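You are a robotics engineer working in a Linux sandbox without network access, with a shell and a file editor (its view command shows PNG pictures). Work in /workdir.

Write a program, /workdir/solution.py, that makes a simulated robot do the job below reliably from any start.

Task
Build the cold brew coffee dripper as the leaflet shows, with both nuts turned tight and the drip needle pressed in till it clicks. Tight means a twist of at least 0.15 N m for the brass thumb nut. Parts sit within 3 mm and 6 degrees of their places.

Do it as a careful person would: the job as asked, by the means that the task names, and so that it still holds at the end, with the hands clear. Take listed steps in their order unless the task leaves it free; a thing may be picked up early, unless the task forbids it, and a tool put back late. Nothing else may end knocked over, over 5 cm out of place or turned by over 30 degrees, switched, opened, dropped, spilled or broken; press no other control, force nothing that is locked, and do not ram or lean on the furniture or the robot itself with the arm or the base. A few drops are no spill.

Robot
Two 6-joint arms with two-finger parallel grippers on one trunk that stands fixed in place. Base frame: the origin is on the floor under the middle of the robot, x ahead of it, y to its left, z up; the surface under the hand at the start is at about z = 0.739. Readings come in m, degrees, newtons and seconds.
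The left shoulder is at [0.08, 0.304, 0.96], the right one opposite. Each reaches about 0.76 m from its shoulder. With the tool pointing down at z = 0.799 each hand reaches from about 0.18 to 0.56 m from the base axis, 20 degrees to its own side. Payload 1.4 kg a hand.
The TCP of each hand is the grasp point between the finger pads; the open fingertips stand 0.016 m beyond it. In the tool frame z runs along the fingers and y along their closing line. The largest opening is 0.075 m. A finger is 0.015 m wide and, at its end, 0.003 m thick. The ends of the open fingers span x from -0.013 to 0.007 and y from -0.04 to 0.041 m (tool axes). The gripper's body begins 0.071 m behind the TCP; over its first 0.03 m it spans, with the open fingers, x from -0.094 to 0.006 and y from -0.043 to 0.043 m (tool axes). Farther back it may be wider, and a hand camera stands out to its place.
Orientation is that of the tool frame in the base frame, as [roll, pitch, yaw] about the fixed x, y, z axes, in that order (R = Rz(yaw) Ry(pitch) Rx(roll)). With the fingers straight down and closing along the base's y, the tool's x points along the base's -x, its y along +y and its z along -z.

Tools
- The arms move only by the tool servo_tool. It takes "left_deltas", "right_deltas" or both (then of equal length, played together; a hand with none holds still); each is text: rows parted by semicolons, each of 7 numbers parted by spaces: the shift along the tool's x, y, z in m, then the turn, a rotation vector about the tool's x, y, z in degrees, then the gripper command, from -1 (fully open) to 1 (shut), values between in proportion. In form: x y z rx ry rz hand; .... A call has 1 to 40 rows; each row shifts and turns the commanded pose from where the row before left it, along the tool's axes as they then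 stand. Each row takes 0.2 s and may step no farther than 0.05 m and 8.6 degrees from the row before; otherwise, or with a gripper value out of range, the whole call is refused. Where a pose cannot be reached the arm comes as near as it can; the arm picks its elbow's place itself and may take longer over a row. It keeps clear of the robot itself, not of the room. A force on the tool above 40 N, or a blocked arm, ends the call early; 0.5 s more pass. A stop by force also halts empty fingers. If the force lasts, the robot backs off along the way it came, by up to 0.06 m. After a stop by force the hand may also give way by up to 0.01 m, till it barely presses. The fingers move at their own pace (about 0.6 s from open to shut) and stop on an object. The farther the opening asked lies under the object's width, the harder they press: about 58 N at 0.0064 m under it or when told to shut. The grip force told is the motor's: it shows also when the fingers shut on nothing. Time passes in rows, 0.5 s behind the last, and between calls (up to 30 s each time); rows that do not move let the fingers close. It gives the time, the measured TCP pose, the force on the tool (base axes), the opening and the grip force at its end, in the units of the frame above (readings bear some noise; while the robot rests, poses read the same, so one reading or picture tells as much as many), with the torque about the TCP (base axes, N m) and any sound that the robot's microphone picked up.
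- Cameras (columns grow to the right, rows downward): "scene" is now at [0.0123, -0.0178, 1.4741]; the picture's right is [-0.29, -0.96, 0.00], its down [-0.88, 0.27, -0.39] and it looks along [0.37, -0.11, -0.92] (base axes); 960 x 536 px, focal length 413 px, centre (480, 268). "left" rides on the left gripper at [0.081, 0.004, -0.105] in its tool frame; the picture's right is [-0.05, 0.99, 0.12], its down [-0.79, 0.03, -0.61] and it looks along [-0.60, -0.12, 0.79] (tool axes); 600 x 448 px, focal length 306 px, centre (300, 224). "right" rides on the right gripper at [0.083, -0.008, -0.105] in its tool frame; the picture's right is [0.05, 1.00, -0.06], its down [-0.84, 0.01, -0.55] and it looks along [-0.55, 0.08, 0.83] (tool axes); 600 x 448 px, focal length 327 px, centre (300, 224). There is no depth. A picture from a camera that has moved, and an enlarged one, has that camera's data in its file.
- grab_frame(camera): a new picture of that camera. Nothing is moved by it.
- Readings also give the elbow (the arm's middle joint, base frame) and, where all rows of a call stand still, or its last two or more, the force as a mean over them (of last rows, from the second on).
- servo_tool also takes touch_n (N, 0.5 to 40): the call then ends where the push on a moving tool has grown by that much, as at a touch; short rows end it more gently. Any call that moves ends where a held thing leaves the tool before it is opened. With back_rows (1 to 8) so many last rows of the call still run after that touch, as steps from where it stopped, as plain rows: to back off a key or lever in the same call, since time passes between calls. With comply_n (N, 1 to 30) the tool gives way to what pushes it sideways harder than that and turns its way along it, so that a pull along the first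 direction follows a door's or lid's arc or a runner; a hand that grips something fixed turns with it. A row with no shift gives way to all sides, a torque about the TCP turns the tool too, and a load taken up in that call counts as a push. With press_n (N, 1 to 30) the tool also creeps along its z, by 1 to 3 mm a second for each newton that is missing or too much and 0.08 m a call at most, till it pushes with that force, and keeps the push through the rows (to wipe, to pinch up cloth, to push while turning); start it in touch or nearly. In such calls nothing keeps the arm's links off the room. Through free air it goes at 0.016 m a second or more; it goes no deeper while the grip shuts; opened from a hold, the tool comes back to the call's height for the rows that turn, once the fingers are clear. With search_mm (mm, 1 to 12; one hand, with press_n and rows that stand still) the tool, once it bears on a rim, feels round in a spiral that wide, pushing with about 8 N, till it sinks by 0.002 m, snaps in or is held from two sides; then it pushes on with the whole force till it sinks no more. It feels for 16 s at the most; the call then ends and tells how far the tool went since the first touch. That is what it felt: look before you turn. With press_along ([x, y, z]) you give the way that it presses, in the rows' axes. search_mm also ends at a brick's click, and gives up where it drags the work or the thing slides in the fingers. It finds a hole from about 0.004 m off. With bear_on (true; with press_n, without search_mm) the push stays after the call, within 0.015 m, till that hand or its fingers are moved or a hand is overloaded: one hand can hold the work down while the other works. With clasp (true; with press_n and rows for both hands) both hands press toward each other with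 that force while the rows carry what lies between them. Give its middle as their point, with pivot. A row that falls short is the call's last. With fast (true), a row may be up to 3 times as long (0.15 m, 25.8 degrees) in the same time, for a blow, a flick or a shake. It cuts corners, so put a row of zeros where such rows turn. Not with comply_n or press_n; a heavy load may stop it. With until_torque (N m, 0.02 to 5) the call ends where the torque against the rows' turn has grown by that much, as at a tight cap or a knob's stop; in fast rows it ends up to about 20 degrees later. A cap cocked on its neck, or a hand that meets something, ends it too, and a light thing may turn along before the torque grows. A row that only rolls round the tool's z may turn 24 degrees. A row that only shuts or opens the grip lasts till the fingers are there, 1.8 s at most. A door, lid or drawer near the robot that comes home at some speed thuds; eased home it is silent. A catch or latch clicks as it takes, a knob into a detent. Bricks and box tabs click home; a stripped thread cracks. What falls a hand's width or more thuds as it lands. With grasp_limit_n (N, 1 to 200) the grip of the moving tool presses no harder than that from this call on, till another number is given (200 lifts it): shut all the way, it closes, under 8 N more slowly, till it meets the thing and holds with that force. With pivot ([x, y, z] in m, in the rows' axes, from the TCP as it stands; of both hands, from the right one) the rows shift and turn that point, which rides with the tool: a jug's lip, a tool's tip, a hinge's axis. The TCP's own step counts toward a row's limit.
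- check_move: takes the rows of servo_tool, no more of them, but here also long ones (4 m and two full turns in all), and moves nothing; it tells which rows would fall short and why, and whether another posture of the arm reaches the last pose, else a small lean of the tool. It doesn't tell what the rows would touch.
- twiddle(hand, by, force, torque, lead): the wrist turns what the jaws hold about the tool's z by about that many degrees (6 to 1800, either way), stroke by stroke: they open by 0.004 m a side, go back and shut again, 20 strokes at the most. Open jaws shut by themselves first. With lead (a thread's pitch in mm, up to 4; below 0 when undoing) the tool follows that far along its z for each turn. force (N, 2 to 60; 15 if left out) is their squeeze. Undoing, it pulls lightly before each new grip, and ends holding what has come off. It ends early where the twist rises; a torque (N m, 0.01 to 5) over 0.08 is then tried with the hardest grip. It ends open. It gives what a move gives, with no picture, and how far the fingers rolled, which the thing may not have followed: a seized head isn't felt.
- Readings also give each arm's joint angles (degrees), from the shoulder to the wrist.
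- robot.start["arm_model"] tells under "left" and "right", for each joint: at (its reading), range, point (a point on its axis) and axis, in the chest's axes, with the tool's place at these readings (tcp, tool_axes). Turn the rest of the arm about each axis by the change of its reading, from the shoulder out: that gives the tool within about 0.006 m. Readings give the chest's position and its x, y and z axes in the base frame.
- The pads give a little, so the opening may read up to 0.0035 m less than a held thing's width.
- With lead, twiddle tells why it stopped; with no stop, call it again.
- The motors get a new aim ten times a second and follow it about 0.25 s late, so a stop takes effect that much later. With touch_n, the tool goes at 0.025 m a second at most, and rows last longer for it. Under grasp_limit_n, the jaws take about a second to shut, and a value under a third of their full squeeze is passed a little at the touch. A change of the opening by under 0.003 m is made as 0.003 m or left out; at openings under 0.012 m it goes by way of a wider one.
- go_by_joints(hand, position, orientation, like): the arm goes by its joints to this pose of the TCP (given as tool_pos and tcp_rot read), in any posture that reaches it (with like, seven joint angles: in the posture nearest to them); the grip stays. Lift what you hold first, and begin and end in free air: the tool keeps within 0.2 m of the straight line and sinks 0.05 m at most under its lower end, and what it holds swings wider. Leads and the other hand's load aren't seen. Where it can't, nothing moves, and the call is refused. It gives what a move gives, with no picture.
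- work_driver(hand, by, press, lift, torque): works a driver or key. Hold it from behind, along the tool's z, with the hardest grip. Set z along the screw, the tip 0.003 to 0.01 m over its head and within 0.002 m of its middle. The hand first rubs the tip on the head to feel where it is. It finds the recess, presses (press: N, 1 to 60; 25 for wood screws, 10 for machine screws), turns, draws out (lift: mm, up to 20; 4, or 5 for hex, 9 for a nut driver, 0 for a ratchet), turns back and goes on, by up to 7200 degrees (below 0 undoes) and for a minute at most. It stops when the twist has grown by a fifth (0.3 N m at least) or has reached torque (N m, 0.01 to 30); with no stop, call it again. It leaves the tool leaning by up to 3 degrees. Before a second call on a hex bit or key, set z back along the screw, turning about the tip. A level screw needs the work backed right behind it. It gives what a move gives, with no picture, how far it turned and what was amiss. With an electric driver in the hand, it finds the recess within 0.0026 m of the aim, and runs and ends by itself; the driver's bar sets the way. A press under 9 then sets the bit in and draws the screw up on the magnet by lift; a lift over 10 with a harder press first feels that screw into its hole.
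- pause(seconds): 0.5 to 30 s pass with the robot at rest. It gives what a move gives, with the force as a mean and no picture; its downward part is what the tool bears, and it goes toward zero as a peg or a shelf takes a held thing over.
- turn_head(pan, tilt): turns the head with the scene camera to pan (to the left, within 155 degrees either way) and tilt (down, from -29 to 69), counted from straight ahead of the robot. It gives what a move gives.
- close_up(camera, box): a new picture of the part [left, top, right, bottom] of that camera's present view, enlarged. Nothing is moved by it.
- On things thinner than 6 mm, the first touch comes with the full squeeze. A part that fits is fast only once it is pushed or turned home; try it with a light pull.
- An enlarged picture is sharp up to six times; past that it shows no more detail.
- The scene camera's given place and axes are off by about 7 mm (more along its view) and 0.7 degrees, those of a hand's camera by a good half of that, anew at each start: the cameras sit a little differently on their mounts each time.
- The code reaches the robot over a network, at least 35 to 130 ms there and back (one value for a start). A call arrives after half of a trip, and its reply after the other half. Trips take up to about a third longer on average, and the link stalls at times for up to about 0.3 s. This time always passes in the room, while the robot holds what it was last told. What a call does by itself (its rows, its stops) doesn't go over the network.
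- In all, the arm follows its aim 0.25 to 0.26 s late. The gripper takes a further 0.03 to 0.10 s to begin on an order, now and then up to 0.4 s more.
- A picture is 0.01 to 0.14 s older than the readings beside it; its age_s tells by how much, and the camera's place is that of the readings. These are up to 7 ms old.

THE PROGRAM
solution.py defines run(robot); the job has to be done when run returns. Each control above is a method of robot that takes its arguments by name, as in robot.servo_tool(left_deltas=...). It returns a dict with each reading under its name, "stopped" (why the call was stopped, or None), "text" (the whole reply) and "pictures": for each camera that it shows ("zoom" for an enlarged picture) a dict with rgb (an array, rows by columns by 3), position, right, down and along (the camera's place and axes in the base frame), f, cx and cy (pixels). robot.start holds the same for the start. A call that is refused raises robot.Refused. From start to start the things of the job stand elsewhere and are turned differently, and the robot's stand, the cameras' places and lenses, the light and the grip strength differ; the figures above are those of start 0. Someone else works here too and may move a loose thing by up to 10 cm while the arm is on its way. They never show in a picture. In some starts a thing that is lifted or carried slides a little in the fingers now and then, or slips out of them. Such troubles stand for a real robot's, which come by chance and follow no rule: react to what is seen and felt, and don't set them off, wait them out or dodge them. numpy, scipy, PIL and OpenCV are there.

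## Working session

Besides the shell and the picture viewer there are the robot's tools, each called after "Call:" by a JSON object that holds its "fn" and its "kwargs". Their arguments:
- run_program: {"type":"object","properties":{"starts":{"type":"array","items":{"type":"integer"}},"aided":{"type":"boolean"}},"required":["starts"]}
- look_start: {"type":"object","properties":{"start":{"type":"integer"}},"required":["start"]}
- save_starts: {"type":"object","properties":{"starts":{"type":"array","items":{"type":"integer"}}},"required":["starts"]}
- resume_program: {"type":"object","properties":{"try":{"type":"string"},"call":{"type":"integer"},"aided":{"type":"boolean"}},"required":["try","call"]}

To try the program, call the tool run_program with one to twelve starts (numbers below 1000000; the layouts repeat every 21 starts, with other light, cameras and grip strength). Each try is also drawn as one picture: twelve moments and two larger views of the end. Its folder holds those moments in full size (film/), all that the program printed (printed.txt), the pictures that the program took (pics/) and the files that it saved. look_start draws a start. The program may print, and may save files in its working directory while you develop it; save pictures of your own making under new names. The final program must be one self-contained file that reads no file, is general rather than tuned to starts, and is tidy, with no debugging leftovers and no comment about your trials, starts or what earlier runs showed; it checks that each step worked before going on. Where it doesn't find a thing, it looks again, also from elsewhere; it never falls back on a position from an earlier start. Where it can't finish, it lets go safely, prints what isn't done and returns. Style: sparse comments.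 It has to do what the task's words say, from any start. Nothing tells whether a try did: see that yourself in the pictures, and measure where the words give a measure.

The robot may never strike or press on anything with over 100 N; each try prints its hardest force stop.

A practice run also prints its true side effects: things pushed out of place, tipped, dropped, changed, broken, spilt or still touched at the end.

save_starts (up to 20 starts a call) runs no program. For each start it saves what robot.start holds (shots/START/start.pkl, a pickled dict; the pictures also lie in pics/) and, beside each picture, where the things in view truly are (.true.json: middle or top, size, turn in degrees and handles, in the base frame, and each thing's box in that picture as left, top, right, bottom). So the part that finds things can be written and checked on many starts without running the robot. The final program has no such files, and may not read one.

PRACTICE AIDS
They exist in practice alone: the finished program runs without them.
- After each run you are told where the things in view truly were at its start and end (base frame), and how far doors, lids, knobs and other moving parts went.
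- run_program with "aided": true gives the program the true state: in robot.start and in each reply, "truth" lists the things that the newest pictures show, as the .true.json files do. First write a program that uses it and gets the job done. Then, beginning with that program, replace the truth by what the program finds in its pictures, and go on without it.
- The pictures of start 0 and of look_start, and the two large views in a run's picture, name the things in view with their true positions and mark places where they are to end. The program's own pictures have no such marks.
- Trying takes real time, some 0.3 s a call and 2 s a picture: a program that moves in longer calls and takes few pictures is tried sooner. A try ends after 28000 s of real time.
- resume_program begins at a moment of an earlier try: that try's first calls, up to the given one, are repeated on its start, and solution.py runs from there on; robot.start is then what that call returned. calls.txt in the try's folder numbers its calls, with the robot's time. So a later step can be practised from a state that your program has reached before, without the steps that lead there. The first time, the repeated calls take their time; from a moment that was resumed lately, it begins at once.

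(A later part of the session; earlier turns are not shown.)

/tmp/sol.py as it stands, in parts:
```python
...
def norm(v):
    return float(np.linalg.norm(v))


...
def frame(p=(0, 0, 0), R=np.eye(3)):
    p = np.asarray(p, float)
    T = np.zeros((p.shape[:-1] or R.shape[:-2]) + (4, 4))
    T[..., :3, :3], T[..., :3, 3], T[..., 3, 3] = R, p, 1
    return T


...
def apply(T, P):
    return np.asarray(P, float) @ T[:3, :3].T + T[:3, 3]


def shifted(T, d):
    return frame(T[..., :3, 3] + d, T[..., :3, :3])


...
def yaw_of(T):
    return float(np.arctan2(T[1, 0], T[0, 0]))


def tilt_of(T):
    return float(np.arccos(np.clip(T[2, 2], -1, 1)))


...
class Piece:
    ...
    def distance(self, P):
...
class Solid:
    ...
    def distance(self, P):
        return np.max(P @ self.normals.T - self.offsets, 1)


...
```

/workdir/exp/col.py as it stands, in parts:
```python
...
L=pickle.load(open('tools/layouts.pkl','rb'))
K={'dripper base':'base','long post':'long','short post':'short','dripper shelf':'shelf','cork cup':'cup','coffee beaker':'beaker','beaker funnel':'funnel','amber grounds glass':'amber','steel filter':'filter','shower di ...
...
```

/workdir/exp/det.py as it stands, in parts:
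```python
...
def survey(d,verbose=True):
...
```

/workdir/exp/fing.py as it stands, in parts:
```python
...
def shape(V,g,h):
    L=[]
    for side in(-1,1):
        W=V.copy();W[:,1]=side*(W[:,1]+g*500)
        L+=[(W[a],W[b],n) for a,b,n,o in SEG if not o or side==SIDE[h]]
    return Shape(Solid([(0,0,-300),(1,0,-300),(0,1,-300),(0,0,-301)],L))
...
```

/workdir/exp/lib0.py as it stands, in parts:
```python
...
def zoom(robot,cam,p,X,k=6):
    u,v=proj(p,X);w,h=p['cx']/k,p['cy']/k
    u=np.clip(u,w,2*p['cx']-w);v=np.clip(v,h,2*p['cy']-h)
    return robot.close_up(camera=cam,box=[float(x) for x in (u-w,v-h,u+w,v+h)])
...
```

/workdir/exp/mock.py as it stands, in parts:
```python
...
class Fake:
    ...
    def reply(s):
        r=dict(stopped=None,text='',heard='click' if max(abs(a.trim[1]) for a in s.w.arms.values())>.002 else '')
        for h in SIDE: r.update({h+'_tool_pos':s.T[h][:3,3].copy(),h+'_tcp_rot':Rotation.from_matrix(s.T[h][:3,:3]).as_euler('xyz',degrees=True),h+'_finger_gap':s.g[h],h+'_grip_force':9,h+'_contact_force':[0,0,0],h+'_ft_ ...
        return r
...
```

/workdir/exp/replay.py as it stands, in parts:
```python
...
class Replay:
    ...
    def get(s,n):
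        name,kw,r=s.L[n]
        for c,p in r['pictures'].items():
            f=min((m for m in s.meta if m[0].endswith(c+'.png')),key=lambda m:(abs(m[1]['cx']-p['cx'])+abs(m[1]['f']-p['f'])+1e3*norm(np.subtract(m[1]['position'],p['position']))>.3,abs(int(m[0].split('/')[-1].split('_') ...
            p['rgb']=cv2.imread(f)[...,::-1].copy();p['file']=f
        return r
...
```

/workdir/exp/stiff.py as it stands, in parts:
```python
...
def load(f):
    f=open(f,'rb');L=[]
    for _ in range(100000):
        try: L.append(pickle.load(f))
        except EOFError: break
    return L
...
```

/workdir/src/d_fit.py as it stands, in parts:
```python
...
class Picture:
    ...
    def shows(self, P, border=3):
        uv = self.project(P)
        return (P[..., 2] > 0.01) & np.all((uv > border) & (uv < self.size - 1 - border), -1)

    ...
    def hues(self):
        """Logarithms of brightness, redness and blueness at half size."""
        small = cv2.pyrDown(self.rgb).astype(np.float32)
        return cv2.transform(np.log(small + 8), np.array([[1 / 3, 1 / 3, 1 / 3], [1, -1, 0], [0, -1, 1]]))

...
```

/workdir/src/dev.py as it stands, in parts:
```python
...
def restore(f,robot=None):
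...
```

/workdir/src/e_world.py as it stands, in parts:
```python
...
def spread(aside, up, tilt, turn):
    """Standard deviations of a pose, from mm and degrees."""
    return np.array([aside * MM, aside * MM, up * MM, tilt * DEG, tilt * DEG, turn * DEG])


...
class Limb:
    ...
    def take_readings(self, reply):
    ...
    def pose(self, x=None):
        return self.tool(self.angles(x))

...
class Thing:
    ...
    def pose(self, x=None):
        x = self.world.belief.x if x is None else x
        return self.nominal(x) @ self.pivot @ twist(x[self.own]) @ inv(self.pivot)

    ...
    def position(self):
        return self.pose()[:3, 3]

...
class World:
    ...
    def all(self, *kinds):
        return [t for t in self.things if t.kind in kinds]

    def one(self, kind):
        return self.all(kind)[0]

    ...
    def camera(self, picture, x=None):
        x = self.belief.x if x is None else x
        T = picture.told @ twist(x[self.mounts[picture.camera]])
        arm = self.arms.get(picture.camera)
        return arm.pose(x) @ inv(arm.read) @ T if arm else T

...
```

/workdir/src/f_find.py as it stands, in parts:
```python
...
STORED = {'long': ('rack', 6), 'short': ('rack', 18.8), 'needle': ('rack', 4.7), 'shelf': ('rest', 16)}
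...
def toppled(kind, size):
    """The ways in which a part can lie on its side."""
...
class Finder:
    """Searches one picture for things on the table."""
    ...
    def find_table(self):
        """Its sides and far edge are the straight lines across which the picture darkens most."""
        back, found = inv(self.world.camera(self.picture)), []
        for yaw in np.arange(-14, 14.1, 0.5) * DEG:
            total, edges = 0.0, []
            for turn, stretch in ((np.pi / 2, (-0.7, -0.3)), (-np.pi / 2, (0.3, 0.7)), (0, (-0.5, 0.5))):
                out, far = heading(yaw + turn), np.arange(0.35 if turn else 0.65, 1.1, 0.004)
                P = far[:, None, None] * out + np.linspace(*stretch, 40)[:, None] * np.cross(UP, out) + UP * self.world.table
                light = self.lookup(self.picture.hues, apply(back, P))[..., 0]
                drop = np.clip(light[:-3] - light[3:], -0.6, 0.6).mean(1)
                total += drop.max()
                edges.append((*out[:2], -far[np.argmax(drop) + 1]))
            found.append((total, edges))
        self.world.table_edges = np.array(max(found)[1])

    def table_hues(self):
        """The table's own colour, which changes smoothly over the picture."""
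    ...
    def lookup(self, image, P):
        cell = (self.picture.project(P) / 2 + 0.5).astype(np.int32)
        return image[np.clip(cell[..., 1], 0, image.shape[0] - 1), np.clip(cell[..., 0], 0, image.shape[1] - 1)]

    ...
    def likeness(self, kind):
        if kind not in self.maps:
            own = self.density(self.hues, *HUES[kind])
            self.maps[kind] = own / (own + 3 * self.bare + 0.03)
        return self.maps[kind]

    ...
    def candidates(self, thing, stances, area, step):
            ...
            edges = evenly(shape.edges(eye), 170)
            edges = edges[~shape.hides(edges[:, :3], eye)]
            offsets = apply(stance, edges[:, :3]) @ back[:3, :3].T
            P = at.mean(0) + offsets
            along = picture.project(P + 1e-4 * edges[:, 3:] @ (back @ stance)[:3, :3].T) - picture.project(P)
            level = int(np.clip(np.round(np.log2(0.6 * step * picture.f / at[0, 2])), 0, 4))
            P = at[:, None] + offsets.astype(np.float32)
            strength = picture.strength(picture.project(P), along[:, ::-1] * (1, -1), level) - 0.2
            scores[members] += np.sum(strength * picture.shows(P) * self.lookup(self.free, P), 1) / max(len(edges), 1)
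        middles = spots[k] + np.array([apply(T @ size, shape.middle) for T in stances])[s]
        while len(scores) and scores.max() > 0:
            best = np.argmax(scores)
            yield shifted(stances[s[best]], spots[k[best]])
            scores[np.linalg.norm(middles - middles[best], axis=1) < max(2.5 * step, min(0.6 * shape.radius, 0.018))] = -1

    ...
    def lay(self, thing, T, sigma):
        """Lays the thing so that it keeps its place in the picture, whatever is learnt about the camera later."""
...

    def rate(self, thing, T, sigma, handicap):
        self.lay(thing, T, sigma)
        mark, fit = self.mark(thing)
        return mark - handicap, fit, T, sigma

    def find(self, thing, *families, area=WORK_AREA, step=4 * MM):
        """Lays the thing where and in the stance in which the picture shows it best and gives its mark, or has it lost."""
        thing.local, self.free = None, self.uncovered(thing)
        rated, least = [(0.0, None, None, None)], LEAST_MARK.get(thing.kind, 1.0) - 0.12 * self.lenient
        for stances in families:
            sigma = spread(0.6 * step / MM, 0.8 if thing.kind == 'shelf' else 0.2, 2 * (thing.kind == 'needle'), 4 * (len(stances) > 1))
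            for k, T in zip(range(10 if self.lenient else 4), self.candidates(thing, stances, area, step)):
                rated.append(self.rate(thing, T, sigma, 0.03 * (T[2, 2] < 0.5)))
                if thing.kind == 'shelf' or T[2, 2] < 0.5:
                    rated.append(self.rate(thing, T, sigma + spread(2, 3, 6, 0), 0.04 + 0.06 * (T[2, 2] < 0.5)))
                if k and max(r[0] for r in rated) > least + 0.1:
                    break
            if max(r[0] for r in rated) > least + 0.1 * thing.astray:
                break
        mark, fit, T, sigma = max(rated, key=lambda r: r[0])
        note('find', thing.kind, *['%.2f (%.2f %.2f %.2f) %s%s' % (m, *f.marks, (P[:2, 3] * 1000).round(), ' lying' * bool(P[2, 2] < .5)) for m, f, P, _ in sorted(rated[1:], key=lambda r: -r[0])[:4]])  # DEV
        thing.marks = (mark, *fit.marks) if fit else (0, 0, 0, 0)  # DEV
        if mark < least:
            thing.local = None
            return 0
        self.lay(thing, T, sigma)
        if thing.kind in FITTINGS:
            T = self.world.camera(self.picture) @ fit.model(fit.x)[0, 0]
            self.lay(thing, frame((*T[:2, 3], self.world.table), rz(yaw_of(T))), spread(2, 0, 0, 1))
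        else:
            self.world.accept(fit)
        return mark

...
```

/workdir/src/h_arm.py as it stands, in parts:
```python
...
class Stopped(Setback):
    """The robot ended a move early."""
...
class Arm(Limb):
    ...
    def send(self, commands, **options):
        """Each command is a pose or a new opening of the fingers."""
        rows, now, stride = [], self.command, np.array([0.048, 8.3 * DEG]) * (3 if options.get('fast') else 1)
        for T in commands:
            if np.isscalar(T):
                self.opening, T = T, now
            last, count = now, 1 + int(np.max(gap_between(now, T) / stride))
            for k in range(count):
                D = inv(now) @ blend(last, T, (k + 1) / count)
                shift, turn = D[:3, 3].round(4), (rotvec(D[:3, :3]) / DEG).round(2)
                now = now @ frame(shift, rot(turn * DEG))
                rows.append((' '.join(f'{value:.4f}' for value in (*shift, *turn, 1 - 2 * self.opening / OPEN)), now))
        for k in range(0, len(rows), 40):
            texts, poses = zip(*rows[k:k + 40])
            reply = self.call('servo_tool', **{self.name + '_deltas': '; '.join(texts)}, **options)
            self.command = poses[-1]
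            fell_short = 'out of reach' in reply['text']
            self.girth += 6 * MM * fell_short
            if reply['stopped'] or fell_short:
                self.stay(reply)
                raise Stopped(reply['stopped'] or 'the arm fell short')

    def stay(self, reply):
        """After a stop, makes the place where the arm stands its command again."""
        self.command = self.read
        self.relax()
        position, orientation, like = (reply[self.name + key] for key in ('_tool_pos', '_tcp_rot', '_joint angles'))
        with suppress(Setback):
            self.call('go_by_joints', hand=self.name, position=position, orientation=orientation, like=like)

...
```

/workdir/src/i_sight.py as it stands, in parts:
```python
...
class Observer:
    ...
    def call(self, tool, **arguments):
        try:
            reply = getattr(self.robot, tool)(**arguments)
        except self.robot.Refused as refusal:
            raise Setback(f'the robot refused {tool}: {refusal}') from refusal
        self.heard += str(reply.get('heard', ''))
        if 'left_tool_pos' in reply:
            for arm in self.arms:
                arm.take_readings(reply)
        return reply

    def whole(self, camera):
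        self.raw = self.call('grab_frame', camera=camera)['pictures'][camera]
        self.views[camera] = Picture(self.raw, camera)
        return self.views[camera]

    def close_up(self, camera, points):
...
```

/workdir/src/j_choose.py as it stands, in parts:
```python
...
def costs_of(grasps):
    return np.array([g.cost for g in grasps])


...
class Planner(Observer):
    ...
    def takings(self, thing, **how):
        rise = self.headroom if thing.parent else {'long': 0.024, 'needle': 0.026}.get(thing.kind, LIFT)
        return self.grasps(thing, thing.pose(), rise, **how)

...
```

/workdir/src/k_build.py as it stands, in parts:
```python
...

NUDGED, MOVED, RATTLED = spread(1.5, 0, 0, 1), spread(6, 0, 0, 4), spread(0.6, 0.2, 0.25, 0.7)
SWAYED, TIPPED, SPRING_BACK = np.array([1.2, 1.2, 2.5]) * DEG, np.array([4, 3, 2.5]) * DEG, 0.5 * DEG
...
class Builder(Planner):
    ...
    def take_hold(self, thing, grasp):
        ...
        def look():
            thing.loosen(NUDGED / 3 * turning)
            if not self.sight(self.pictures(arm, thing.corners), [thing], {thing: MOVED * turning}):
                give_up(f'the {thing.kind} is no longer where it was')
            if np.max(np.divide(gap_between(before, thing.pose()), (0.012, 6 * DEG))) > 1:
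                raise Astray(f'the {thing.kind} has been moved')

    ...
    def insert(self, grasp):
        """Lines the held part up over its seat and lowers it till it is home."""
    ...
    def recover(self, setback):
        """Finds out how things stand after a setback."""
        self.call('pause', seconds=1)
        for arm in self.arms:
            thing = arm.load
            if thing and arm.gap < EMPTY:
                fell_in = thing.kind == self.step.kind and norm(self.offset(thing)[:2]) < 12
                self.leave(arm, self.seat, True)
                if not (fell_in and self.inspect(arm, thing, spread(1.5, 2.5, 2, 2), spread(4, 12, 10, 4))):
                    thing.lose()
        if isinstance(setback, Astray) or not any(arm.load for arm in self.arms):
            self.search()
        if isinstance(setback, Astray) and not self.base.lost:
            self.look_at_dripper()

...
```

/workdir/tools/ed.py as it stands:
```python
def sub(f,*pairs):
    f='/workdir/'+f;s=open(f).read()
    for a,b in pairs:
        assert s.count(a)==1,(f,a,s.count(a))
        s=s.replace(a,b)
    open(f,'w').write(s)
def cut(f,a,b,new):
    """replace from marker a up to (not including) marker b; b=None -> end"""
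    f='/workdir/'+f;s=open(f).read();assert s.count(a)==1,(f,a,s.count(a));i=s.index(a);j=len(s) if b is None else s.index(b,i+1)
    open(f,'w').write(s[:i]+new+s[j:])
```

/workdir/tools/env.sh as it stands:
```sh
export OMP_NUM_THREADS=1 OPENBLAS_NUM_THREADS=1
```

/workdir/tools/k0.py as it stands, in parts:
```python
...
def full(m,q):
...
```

View /workdir/runs/038_start321/film.png

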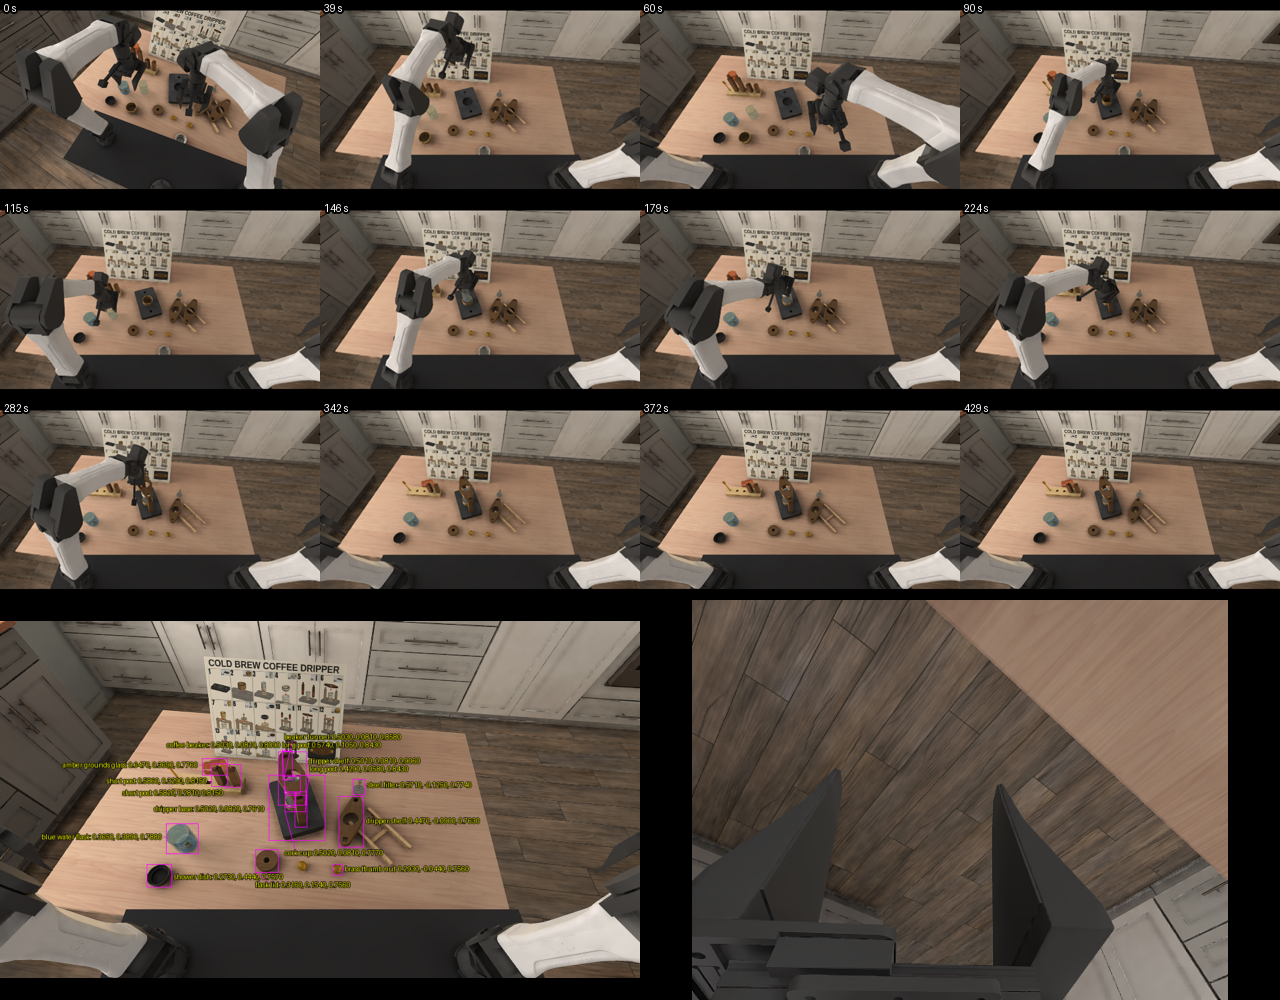

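```bash
cd /workdir && . tools/env.sh && python - <<'EOF'
import sys; sys.path.insert(0,'tools')
from ed import *
cut('src/h_arm.py',"            reply = self.call('servo_tool'","    def stay(self",'''            self.call('servo_tool', **{self.name + '_deltas': '; '.join(texts)}, **options)
            self.command = poses[-1]

''')
sub('src/h_arm.py',('"""After a stop, makes the place where the arm stands its command again."""','"""Makes the place where the arm stands its command."""'))
sub('src/i_sight.py',('''                arm.take_readings(reply)
        return reply
''','''                arm.take_readings(reply)
        if tool == 'servo_tool' and (reply['stopped'] or 'out of reach' in reply['text']):
            for arm in self.arms:
                arm.girth += 6 * MM * (f'{arm.name} hand out of reach' in reply['text'])
                arm.stay(reply)
            raise Stopped(reply['stopped'] or 'the arm fell short')
        return reply
'''))
sub('src/k_build.py',('''        self.call('pause', seconds=1)
        for arm in self.arms:
            thing = arm.load
''','''        for arm in self.arms:
            arm.stay(self.call('pause', seconds=0.5))
        for arm in self.arms:
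            thing = arm.load
'''),
("[thing], {thing: MOVED * turning}):","[thing], {thing: MOVED * turning}, {thing: ASKEW * turning}):"),
("NUDGED, MOVED, RATTLED = spread(1.5, 0, 0, 1), spread(6, 0, 0, 4), spread(0.6, 0.2, 0.25, 0.7)","NUDGED, MOVED, ASKEW = spread(1.5, 0, 0, 1), spread(6, 0, 0, 4), spread(8, 9, 4, 4)\nRATTLED = spread(0.6, 0.2, 0.25, 0.7)"))
sub('src/f_find.py',('''                rated.append(self.rate(thing, T, sigma, 0.03 * (T[2, 2] < 0.5)))
                if thing.kind == 'shelf' or T[2, 2] < 0.5:
                    rated.append(self.rate(thing, T, sigma + spread(2, 3, 6, 0), 0.04 + 0.06 * (T[2, 2] < 0.5)))
''','''                rated += [self.rate(thing, *reading) for reading in self.readings(thing, T, sigma)]
'''),
('''    def rate(self, thing''','''    def readings(self, thing, T, sigma):
        """The poses for which a rough match at T may stand, each with its spread and its handicap."""
        world, lying = self.world, T[2, 2] < 0.5
        if thing.kind in ('long', 'short') and not lying:
            rack, ray = world.one('rack'), apply(T, thing.shape.middle) - world.camera(self.picture)[:3, 3]
            for height in (STORED[thing.kind][1] * MM * world.scale, 0):
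                T = shifted(T, ray * (world.table + height - T[2, 3]) / ray[2])
                in_rack = rack.lost or rack.shape.distance(apply(inv(rack.pose()), [T[:3, 3]]))[0] < 0.01
                yield T, sigma, 0.08 * (in_rack != bool(height))
        else:
            yield T, sigma, 0.03 * lying
        if thing.kind == 'shelf' or lying:
            yield T, sigma + spread(2, 3, 6, 0), 0.04 + 0.06 * lying

    def rate(self, thing'''),
('''            scores[members] += np.sum(strength * picture.shows(P) * self.lookup(self.free, P), 1) / max(len(edges), 1)
''','''            shown = picture.shows(P) * self.lookup(self.free, P) / max(len(edges), 1)
            scores[members] = (scores[members] + np.sum(strength * shown, 1)) / (0.4 + 0.6 * shown.sum(1))
'''))
EOF
cat exp/replay.py exp/why.py; grep -h "SETBACK" runs/0[23]*/say.txt | cut -d' ' -f2- | cut -c1-90 | sort | uniq -c | sort -rn | head -30
```

```text
"""Replays a run's log to the program (no robot): valid while the program asks the same calls."""
import sys; sys.path.insert(0,'/workdir/src')
from k_build import *
import dev,pickle,glob,json
class End(BaseException): pass
class Replay:
    class Refused(Exception): pass
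    def __init__(s,d,n,stop):
        s.L={};s.n=n;s.stop=stop;f=open(d+'/log.pkl','rb')
        files=[p for p in sorted(glob.glob(d+'/pics/*.png'),key=lambda p:int(p.split('/')[-1].split('_')[0]))]
        s.meta=[(p,json.load(open(p[:-3]+'json'))) for p in files]
        while True:
            try: n,name,kw,r=pickle.load(f)
            except EOFError: break
            s.L[n]=(name,kw,r)
    def get(s,n):
        name,kw,r=s.L[n]
        for c,p in r['pictures'].items():
            f=min((m for m in s.meta if m[0].endswith(c+'.png')),key=lambda m:(abs(m[1]['cx']-p['cx'])+abs(m[1]['f']-p['f'])+1e3*norm(np.subtract(m[1]['position'],p['position']))>.3,abs(int(m[0].split('/')[-1].split('_')[0])-n*1.2)))[0]
            p['rgb']=cv2.imread(f)[...,::-1].copy();p['file']=f
        return r
    def __getattr__(s,name):
        def call(**kw):
            s.n+=1
            if s.n>s.stop: raise End
            assert s.L[s.n][0]==name,(s.n,name,s.L[s.n][0])
            return s.get(s.n)
        return call
def upto(d,n,stop):
    dev.OUT=sys.stdout;dev.checkpoint=lambda j:None
    job=dev.restore(f'{d}/state_{n}.pkl',Replay(d,n,stop))
    try:
        for _ in range(17): job.do_step()
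    except End: pass
    return job
import sys; sys.path[:0]=['/workdir/exp']
from mock import *
def why(j,t,without=(),top=8):
    w=j.world;T=t.pose();H,_=styles(t.kind,w.scale);rows=[]
    for arm in j.arms:
        room=Room(w,arm,[t,*without],True);things=[x for x in w.known([t,*without]) if not x.held]
        for k,h in enumerate(H):
            for a in np.arange(-90,91,5):
                tool=T@frame(R=rz(bearing(arm.name,T[:3,3])-yaw_of(T)+a*DEG))@h;q=arm.posture(tool);lw=arm.leeway(q)/DEG
                if lw<-.3: continue
                b=arm.balls(q,min(OPEN,GRIPS[t.kind][0]*MM*w.scale+.016));g=room.gaps(b);i=g.argmin();ot=(b[:,2]-b[:,3]-w.table)
                who=min(things,key=lambda x:room.only(x,x.pose()).gaps(b[i:i+1])[0]).kind
                rows.append((min(lw,room.clearance(q,.07)/MM),arm.name,round(np.arccos(-h[2,2])/DEG),k%2,a,'leeway %.1f'%lw,(q/DEG).round(),'gap %.1f ball %d/%d %s'%(g.min()/MM,i,len(b),who),'table %.1f ball %d'%(ot.min()/MM,ot.argmin())))
    for r in sorted(rows,key=lambda r:-r[0])[:top]: print(*r[1:])
if __name__=='__main__':
    j=Mock(int(sys.argv[1]));why(j,j.world.one(sys.argv[2]),j.world.all(*sys.argv[3:]));print(FINGER_BALLS,len(hand_balls(0)))
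     16 SETBACK Setback('the lid is out of reach')
     14 SETBACK Setback('there is no way to put the needle down')
     14 SETBACK Setback('the funnel is out of reach')
     14 SETBACK Setback("something is in the hand's way")
      8 SETBACK Astray("the dripper isn't where it was")
      7 SETBACK Setback('the amber is out of reach')
      5 SETBACK Setback('the short is out of reach')
      3 SETBACK Astray('the short is no longer where it was')
      2 SETBACK Setback('the shelf has shifted in the fingers')
      2 SETBACK Astray('the nut has been moved')
      2 SETBACK Astray('the needle is no longer where it was')
      2 SETBACK Astray('the funnel is no longer where it was')
      2 SETBACK Astray('the flask has been moved')
      2 SETBACK Astray('the fingers missed the cup')
      2 SETBACK Astray('the filter has been moved')
      1 SETBACK Stopped('stopped in row 8 (right hand): the held thing left the tool; the commande
      1 SETBACK Stopped('stopped in row 8 (left hand): the held thing left the tool; the commanded
      1 SETBACK Stopped('stopped in row 6 (left hand): the held thing left the tool; the commanded
      1 SETBACK Setback('the long has shifted in the fingers')
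      1 SETBACK Setback('the dripper leans')
      1 SETBACK Setback("the nut isn't between the fingers")
      1 SETBACK Astray('the short has been moved')
      1 SETBACK Astray('the flask is no longer where it was')
      1 SETBACK Astray("the nut isn't on its stud")
```

```bash
cd /workdir && ls -t exp tools | tr '\n' ' '; grep -l "011_\|01\[" exp/*.py tools/*.py; cat exp/mkw.py
```

```text
exp: selfb.py selfa.py selfc.py fallback_035.py top.py t.py blk.py reach.py svr.py cal6.py cmp.py mock.py __pycache__ res.py t2.py cal5.py calrun.py replay.py rd.py main.py why.py leaf2.py detall.py leaf.py ghost.py nutfit.py drift.py stiff2.py stiff.py cal4.py cal3.py cal2.py jl.py det.py feas.py mkw.py lib0.py collect.py col.py fing.py c_shapes_old.py prof2.py prof.py sv2.py sv.py show.py cal1.py cal0.pkl cal0.py rect.py ov0.py  tools: pp.py ov.py s.sh build.py old world_20.pkl col_125.pkl world_19.pkl col_124.pkl world_18.pkl col_123.pkl world_17.pkl col_122.pkl world_16.pkl col_121.pkl world_15.pkl col_120.pkl world_14.pkl col_119.pkl world_13.pkl col_118.pkl world_12.pkl col_117.pkl world_11.pkl col_116.pkl world_10.pkl col_115.pkl world_9.pkl col_114.pkl world_8.pkl col_113.pkl world_7.pkl col_112.pkl world_6.pkl col_111.pkl world_5.pkl col_110.pkl world_4.pkl col_109.pkl world_3.pkl col_108.pkl world_2.pkl col_107.pkl world_1.pkl world_0.pkl col_106.pkl col_105.pkl env.sh ed.py layouts.pkl lay.py k0.py mont.py exp/detall.py
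exp/ghost.py
exp/leaf.py
exp/leaf2.py
exp/prof2.py
exp/rect.py
import sys; sys.path[:0]=['/workdir/exp','/workdir/tools','/workdir/src']
import pickle
from f_find import *
from col import K,L
def true_world(lay):
    """The surveyed world, pulled onto the true layout."""
    w=pickle.load(open(f'/workdir/tools/world_{lay}.pkl','rb'));T=[t for t in L[lay] if t['name'] in K]
    pairs=[];used=[]
    for t in T:
        c=[x for x in w.all(K[t['name']]) if x not in used]
        x=min(c,key=lambda x:9 if x.local is None else norm(x.middle[:2]-np.array(t['centre'][:2])));used.append(x);pairs.append((x,t))
    ok=[(x,t) for x,t in pairs if x.local is not None and x.kind not in('long','short')]
    A=np.linalg.lstsq(np.array([[*x.middle[:2],1] for x,t in ok]),np.array([t['centre'][:2] for x,t in ok]),rcond=None)[0]
    b=[t for t in T if 'base' in t['name']][0];old={x:raised(x.pose(),-w.table) for x in w.known()}
    w.belief.x[:]=0;w.belief.x[SCALE]=b['size'][0]/.2;w.belief.x[TABLE]=b['foot_top_z'][0]
    for x,P in old.items():
        P[:2,3]=np.r_[P[:2,3],1]@A;x.lay(raised(P,w.table),np.zeros(6))
    for x,t in pairs:
        if x.local is None: x.lay(frame((*t['centre'][:2],w.table)),np.zeros(6))
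    return w
if __name__=='__main__':
    for lay in range(21):
        w=true_world(lay);b=w.one('base');r=w.one('rack')
        print(lay,'s %.2f'%w.scale,'base',(b.position[:2]*1000).round(),round(wrap(yaw_of(b.pose()),np.pi)/DEG),'rack',(r.position[:2]*1000).round(),round(wrap(yaw_of(r.pose()),np.pi)/DEG),
          'shelves',[(*(t.position[:2]*1000).round().astype(int).tolist(),round(wrap(yaw_of(t.pose()),np.pi)/DEG),round(tilt_of(t.pose())/DEG)) for t in w.all('shelf')],
          'far',[(t.kind,round(d*1000)) for t in w.known() if t.kind not in FITTINGS and (d:=min(norm((t.position-shoulder(h))[:2]) for h in SIDE))>.6 or (t.kind not in FITTINGS and d<.2)])
```

```bash
cd /workdir && cat exp/detall.py; sed -n 1,30p exp/col.py | cut -c1-220
```

```text
import sys; sys.path[:0]=['/workdir/exp','/workdir/tools']
from det import *
import glob,os
def one(d):
    st=int(d.split('start')[1]);w,p=survey(d,False)
    T=L[st%21];out=[]
    s=[t for t in T if 'base' in t['name']][0]['size'][0]/.2
    for t in T:
        if t['name'] not in K: continue
        k=K[t['name']];c=[x for x in w.all(k) if x.local is not None]
        e=min([norm(x.middle[:2]-np.array(t['centre'][:2])) for x in c],default=9)
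        if e>.036: out.append('%s %.0f'%(k,e*1000))
    print('   st',st,'lay',st%21,'s true %.3f'%s,'lost',[t.kind for t in w.things if t.local is None],'off',out,flush=True)
    F=p.F;C=[]
    for t in list(w.things):
        g=Thing(w,t.kind);g.marks=(0,0,0,0)
        if t.kind not in ('base',*FITTINGS) and os.environ.get('PH') and t is w.one(t.kind):
            x,P=w.belief.x.copy(),w.belief.P.copy();g.astray=True;F.lenient=False;getattr(F,'find_'+g.kind,F.find_part)(g);w.belief.x,w.belief.P=x,P
        C.append((t.kind,getattr(t,'marks',(0,0,0,0)),g.marks))
    pickle.dump(C,open(f'tools/col_{st}.pkl','wb'))
    cv2.imwrite(f'pics/det_{st}.png',overlay(w,p,.62)[...,::-1])
    pickle.dump(w,open(f'tools/world_{st%21}.pkl','wb'))
if __name__=='__main__':
    from multiprocessing import Pool
    ds=sys.argv[1:] or sorted(glob.glob('runs/01[012]_start1*'))
    with Pool(2) as P: P.map(one,ds,1)
import sys; sys.path[:0]=['/workdir/exp','/workdir/tools']
from cal0 import *
L=pickle.load(open('tools/layouts.pkl','rb'))
K={'dripper base':'base','long post':'long','short post':'short','dripper shelf':'shelf','cork cup':'cup','coffee beaker':'beaker','beaker funnel':'funnel','amber grounds glass':'amber','steel filter':'filter','shower di
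def feat(c):
    l=np.log(c+8.);return np.stack([l.mean(-1),l[...,0]-l[...,1],l[...,2]-l[...,1]],-1)
if __name__=='__main__':
  R={}
  for st in range(40):
    S=pickle.load(open(f'shots/{st}/start.pkl','rb'));p=Picture(S['pictures']['scene']);C=inv(p.told)
    arms=Balls(np.vstack([np.vstack([moved_balls(W,hand_balls(75)),link_balls(P,A)]) for W,P,A in (chain(h,readq(S,h)) for h in SIDE)])+[0,0,0,.02])
    T=L[st%21];b=[t for t in T if 'base' in t['name']][0];s=b['size'][0]/.2
    Ws=[frame([*t['centre'][:2],t['foot_top_z'][0]],rz(t['yaw']*DEG))@scaled(s) for t in T];sh=[SHAPES[K[t['name']]] for t in T]
    sig=np.r_[.004,.004,.01,[.4*DEG]*3]
    f=Fit([(p,sh,[i for i,t in enumerate(T) if K[t['name']] in('base','shelf','lid','long','dish')])],lambda x:[[inv(p.told@twist(x*sig))@W for W in Ws]],6).search(np.random.default_rng(0)).refine()
    G=np.array([(x,y,.74) for x in np.arange(.2,.7,.02) for y in np.arange(-.4,.4,.02)]);G=G[p.shows(apply(C,G))&~arms.hides(G,p.told[:3,3])]
    tab=np.median(feat(sample(p.rgb,p.project(apply(C,G))[None])[0]),0);R.setdefault('table',[]).append(np.r_[tab,0,0,0,0,0,0])
    for t,A,W,shp in zip(T,f.model(f.x)[0],Ws,sh):
        P=shp.middle+(shp.skin-shp.middle)*.85
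        if arms.hides(apply(W,P),p.told[:3,3]).any() or not p.shows(apply(A,P)).all(): continue
        F=feat(sample(p.rgb,p.project(apply(A,P))[None])[0]);c=np.median(F,0);R.setdefault(K[t['name']],[]).append(np.r_[c,c-tab,1.48*np.median(abs(F-c),0)])
  for k,v in R.items():
    v=np.array(v);print('%7s %d abs'%(k,len(v)),v[:,:3].mean(0),v[:,:3].std(0),'rel',v[:,3:6].mean(0),v[:,3:6].std(0),'in',v[:,6:].mean(0))
```

```bash
cd /workdir && . tools/env.sh && cat > exp/det2.py <<'EOF'
"""The first search of the mosaic, on all runs that have one, against the true layouts."""
import sys; sys.path[:0]=['/workdir/exp','/workdir/tools']
import det
from replay import *
from col import K,L
def one(d):
    st=int(d.split('start')[1]);dev.OUT=open('/tmp/det_%d.txt'%st,'w')
    if st<200: w,p=det.survey(d,False)
    else:
        R=Replay(d,0,11);R.start=R.get(0);job=Builder(R);w=job.world
        try: job.survey()
        except End: pass
    T=[t for t in L[st%21] if t['name'] in K];E=[]
    for t in T: E.append(min([x.middle-t['centre'] for x in w.all(K[t['name']]) if not x.lost],key=norm,default=np.full(3,np.nan)))
    E=(np.array(E)-np.nanmedian(E,0))*1000
    return '%d lost %s off %s'%(st,[t.kind for t in w.things if t.lost],['%s %s'%(K[t['name']],e.round()) for t,e in zip(T,E) if norm(e[:2])>22 or abs(e[2])>8])
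if __name__=='__main__':
    from multiprocessing import Pool
    ds=sys.argv[1:] or sorted(glob.glob('runs/01[012]_start1*')+[f[:-8] for f in glob.glob('runs/0[3-9]?_start[2-9]??/log.pkl')])
    with Pool(2) as P: print(*P.map(one,ds,1),sep='; ')
EOF
time timeout 570 python exp/det2.py 2>&1 | tail -5 | cut -c1-2500
```

```text
runs/012_start120 s 1.004 table 0.7447 t 8.5
runs/012_start121 s 0.988 table 0.7484 t 8.9
runs/012_start123 s 0.906 table 0.7534 t 9.0
runs/012_start125 s 0.943 table 0.7411 t 10.1
105 lost [] off []; 106 lost [] off []; 107 lost [] off []; 108 lost [] off []; 109 lost [] off []; 110 lost [] off []; 111 lost ['amber'] off []; 112 lost [] off []; 113 lost [] off ['long [-2. 39. -4.]', 'shelf [12. 23.  2.]', 'nut [ 2. 22.  1.]', 'flask [-4. 32. -2.]']; 114 lost [] off []; 115 lost [] off []; 116 lost [] off []; 117 lost [] off []; 118 lost [] off []; 119 lost [] off []; 120 lost [] off []; 121 lost [] off []; 122 lost [] off []; 123 lost [] off []; 124 lost [] off []; 125 lost ['beaker'] off []; 220 lost ['leaflet'] off []; 226 lost [] off []; 211 lost [] off []; 223 lost [] off []; 224 lost [] off []; 229 lost [] off []; 319 lost [] off []; 320 lost ['beaker'] off []; 321 lost ['amber'] off []; 323 lost [] off []
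real	2m31.267s
user	4m45.642s
sys	0m4.054s
```

```bash
cd /workdir && . tools/env.sh && cat > exp/t.py <<'EOF'
from det2 import *
d='runs/033_start220';dev.OUT=open('/tmp/x','w')
R=Replay(d,0,11);R.start=R.get(0);job=Builder(R);w=job.world
import f_find
orig=Finder.find_leaflet
def fl(s,l):
    global F;F=s;orig(s,l)
Finder.find_leaflet=fl
try: job.survey()
except End: pass
lk=F.likeness('leaflet');im=cv2.resize(F.picture.rgb,lk.shape[::-1])
cv2.imwrite('pics/m.png',cv2.resize(np.vstack([im[...,::-1],np.dstack([lk*255]*3)]).astype(np.uint8),None,fx=.7,fy=.7))
print(F.hues[20:60,600:700].reshape(-1,3).mean(0),np.percentile(F.hues[:100,500:800].reshape(-1,3),[50,80],axis=0),F.table_hues()[100,700])
w,p=det.survey('runs/011_start113',False)
for t in L[113%21]:
    if t['name'] in K: print(K[t['name']],(np.array(t['centre'][:2])*1000).round(),(min([x.middle-t['centre'] for x in w.all(K[t['name']]) if not x.lost],key=norm)*1000).round(),end='; ')
EOF
timeout 100 python exp/t.py
```

```text
[ 4.8   0.08 -0.12] [[ 4.92  0.09 -0.16]
 [ 5.23  0.23 -0.1 ]] [ 5.13  0.26 -0.12]
runs/011_start113 s 1.001 table 0.7565 t 9.6
base [345. 289.] [ -8. -19.  13.]; long [565. 423.] [-20.  20.   7.]; short [566. 373.] [-21. -23.   8.]; long [565. 472.] [-20. -29.   7.]; short [566. 324.] [-20. -20.   8.]; shelf [332.  26.] [-7. -3. 14.]; shelf [334. -84.] [-6.  4. 13.]; cup [566. 238.] [-21. -15.  11.]; beaker [529. 169.] [-18. -11.  10.]; funnel [495. 586.] [-17. -35.  12.]; amber [448. 460.] [-14. -29.  11.]; filter [301. 396.] [ -5. -25.  12.]; dish [639. 589.] [-25. -35.  12.]; lid [588.  54.] [-21.  -4.  12.]; nut [512. -64.] [-16.   3.  12.]; needle [568. 521.] [-17. -28.   9.]; flask [ 600. -222.] [-21.  13.  10.]; 
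```

View /workdir/pics/m.png

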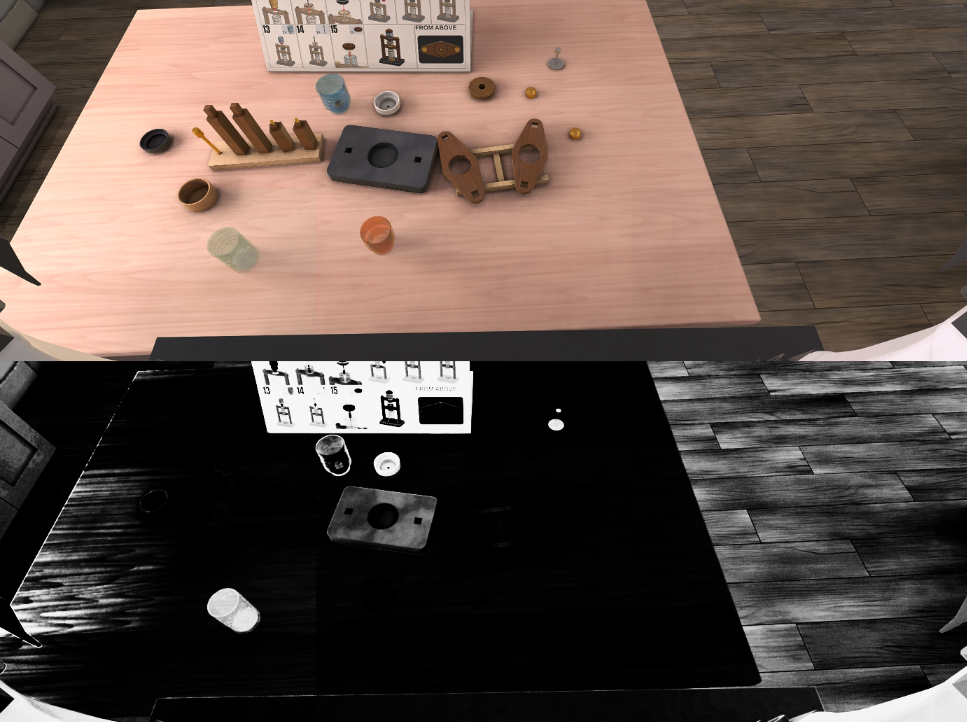

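```bash
cd /workdir && . tools/env.sh && cat > exp/t.py <<'EOF'
from det2 import *
for l in range(21):
    w=pickle.load(open(f'tools/world_{l}.pkl','rb'));t=w.one('leaflet');print(l,(-w.table_edges[:,2]).round(2),round(np.arctan2(*w.table_edges[2,1::-1])/DEG),t.position[:2].round(2),end='; ')
print()
for d in sorted(glob.glob('runs/03*/')):
    f=sorted(glob.glob(d+'state_*.pkl'))
    if f:
        try: w=dev.restore(f[0]).world
        except Exception: continue
        t=w.one('leaflet');print(d[-4:-1],(-w.table_edges[:,2]).round(2),round(np.arctan2(*w.table_edges[2,1::-1])/DEG),None if t.lost else t.position[:2].round(2),end='; ')
EOF
timeout 100 python exp/t.py
```

```text
0 [0.55 0.7  0.93] -5 [ 0.67 -0.12]; 1 [0.67 0.58 0.96] 4 [0.71 0.03]; 2 [0.69 0.54 0.99] -7 [ 0.65 -0.06]; 3 [0.76 0.44 0.98] 6 [0.64 0.34]; 4 [0.52 0.73 0.94] 6 [ 0.74 -0.09]; 5 [0.65 0.6  0.95] -6 [0.72 0.01]; 6 [0.79 0.47 0.92] -8 [0.72 0.15]; 7 [0.63 0.6  0.91] 0 [0.72 0.02]; 8 [0.77 0.45 0.96] 0 [0.66 0.22]; 9 [0.76 0.48 0.93] 6 [0.68 0.26]; 10 [0.78 0.46 0.99] 2 [0.74 0.2 ]; 11 [0.47 0.76 0.89] 6 [ 0.65 -0.02]; 12 [0.81 0.46 0.93] -7 [0.66 0.06]; 13 [0.65 0.59 0.94] 1 [ 0.73 -0.03]; 14 [0.67 0.54 0.89] -2 [0.64 0.04]; 15 [0.78 0.49 0.93] -4 [0.68 0.1 ]; 16 [0.54 0.7  0.94] 4 [ 0.73 -0.13]; 17 [0.83 0.43 1.  ] -2 [0.72 0.12]; 18 [0.71 0.54 0.91] -6 [0.72 0.1 ]; 19 [0.75 0.49 1.  ] 3 [0.69 0.13]; 20 [0.61 0.62 0.92] 8 [ 0.68 -0.03]; 
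t16 [0.51 0.71 0.93] 4 [ 0.72 -0.14]; rt3 [0.78 0.45 0.99] 5 [0.89 0.08]; t16 [0.51 0.71 0.93] 4 [ 0.72 -0.14]; 220 [0.81 0.44 0.75] 2 [0.72 0.45]; 226 [0.51 0.73 0.94] 6 [ 0.74 -0.14]; 211 [0.69 0.53 0.96] 4 [0.73 0.04]; 223 [0.66 0.59 0.96] 0 [ 0.7  -0.03]; 224 [0.69 0.54 0.89] -2 [0.65 0.05]; 229 [0.74 0.5  0.92] 3 [0.68 0.11]; 319 [0.53 0.71 0.95] 4 [ 0.73 -0.09]; 320 [0.61 0.64 0.94] -5 [0.71 0.  ]; 321 [0.77 0.45 0.98] -7 [0.7  0.16]; 323 [0.77 0.46 0.89] 0 [0.68 0.22]; 
```

```bash
cd /workdir && . tools/env.sh && sed -i 's/np.arange(0.35 if turn else 0.65, 1.1, 0.004)/np.arange(0.35 if turn else 0.85, 1.1, 0.004)/' src/f_find.py && cat > exp/t.py <<'EOF'
from det2 import *
dev.OUT=sys.stdout
j=dev.restore('runs/038_start321/state_207.pkl');w=j.world;t=w.one('amber')
S=toppled('amber',w.scale);print([tilt_of(s)/DEG for s in S])
t.lay(frame((.647,.369,w.table),rz(-107*DEG))@S[0],np.zeros(6));print(t.pose())
print([(x.kind,x.position.round(3),round(yaw_of(x.pose())/DEG)) for x in w.all('rack','leaflet','needle','short')])
for wo in ([],['short'],['short','needle'],['short','rack'],['short','leaflet'],['short','needle','rack'],['short','needle','rack','leaflet']):
    print(wo,costs_of(j.takings(t,without=w.all(*wo))).min())
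f=sorted(glob.glob('runs/038_start321/pics/*zoom.png'))[-7:];print(f)
cv2.imwrite('pics/m.png',cv2.imread(f[3]))
EOF
timeout 100 python exp/t.py
```

```text
[90.0, 79.11447294534126]
[[-0.    0.96 -0.29  0.66]
 [-0.   -0.29 -0.96  0.4 ]
 [-1.    0.    0.    0.78]
 [ 0.    0.    0.    1.  ]]
[('short', array([0.59, 0.33, 0.77]), 76), ('short', array([0.58, 0.28, 0.77]), 5), ('needle', array([0.6 , 0.48, 0.75]), 0), ('rack', array([0.59, 0.38, 0.75]), -94), ('leaflet', array([0.7 , 0.16, 0.75]), -6)]
[] inf
['short'] inf
['short', 'needle'] inf
['short', 'rack'] 3.595606685745496
['short', 'leaflet'] inf
['short', 'needle', 'rack'] 3.595606685745496
['short', 'needle', 'rack', 'leaflet'] 3.595606685745496
['runs/038_start321/pics/302_zoom.png', 'runs/038_start321/pics/303_zoom.png', 'runs/038_start321/pics/304_zoom.png', 'runs/038_start321/pics/305_zoom.png', 'runs/038_start321/pics/306_zoom.png', 'runs/038_start321/pics/307_zoom.png', 'runs/038_start321/pics/308_zoom.png']
```

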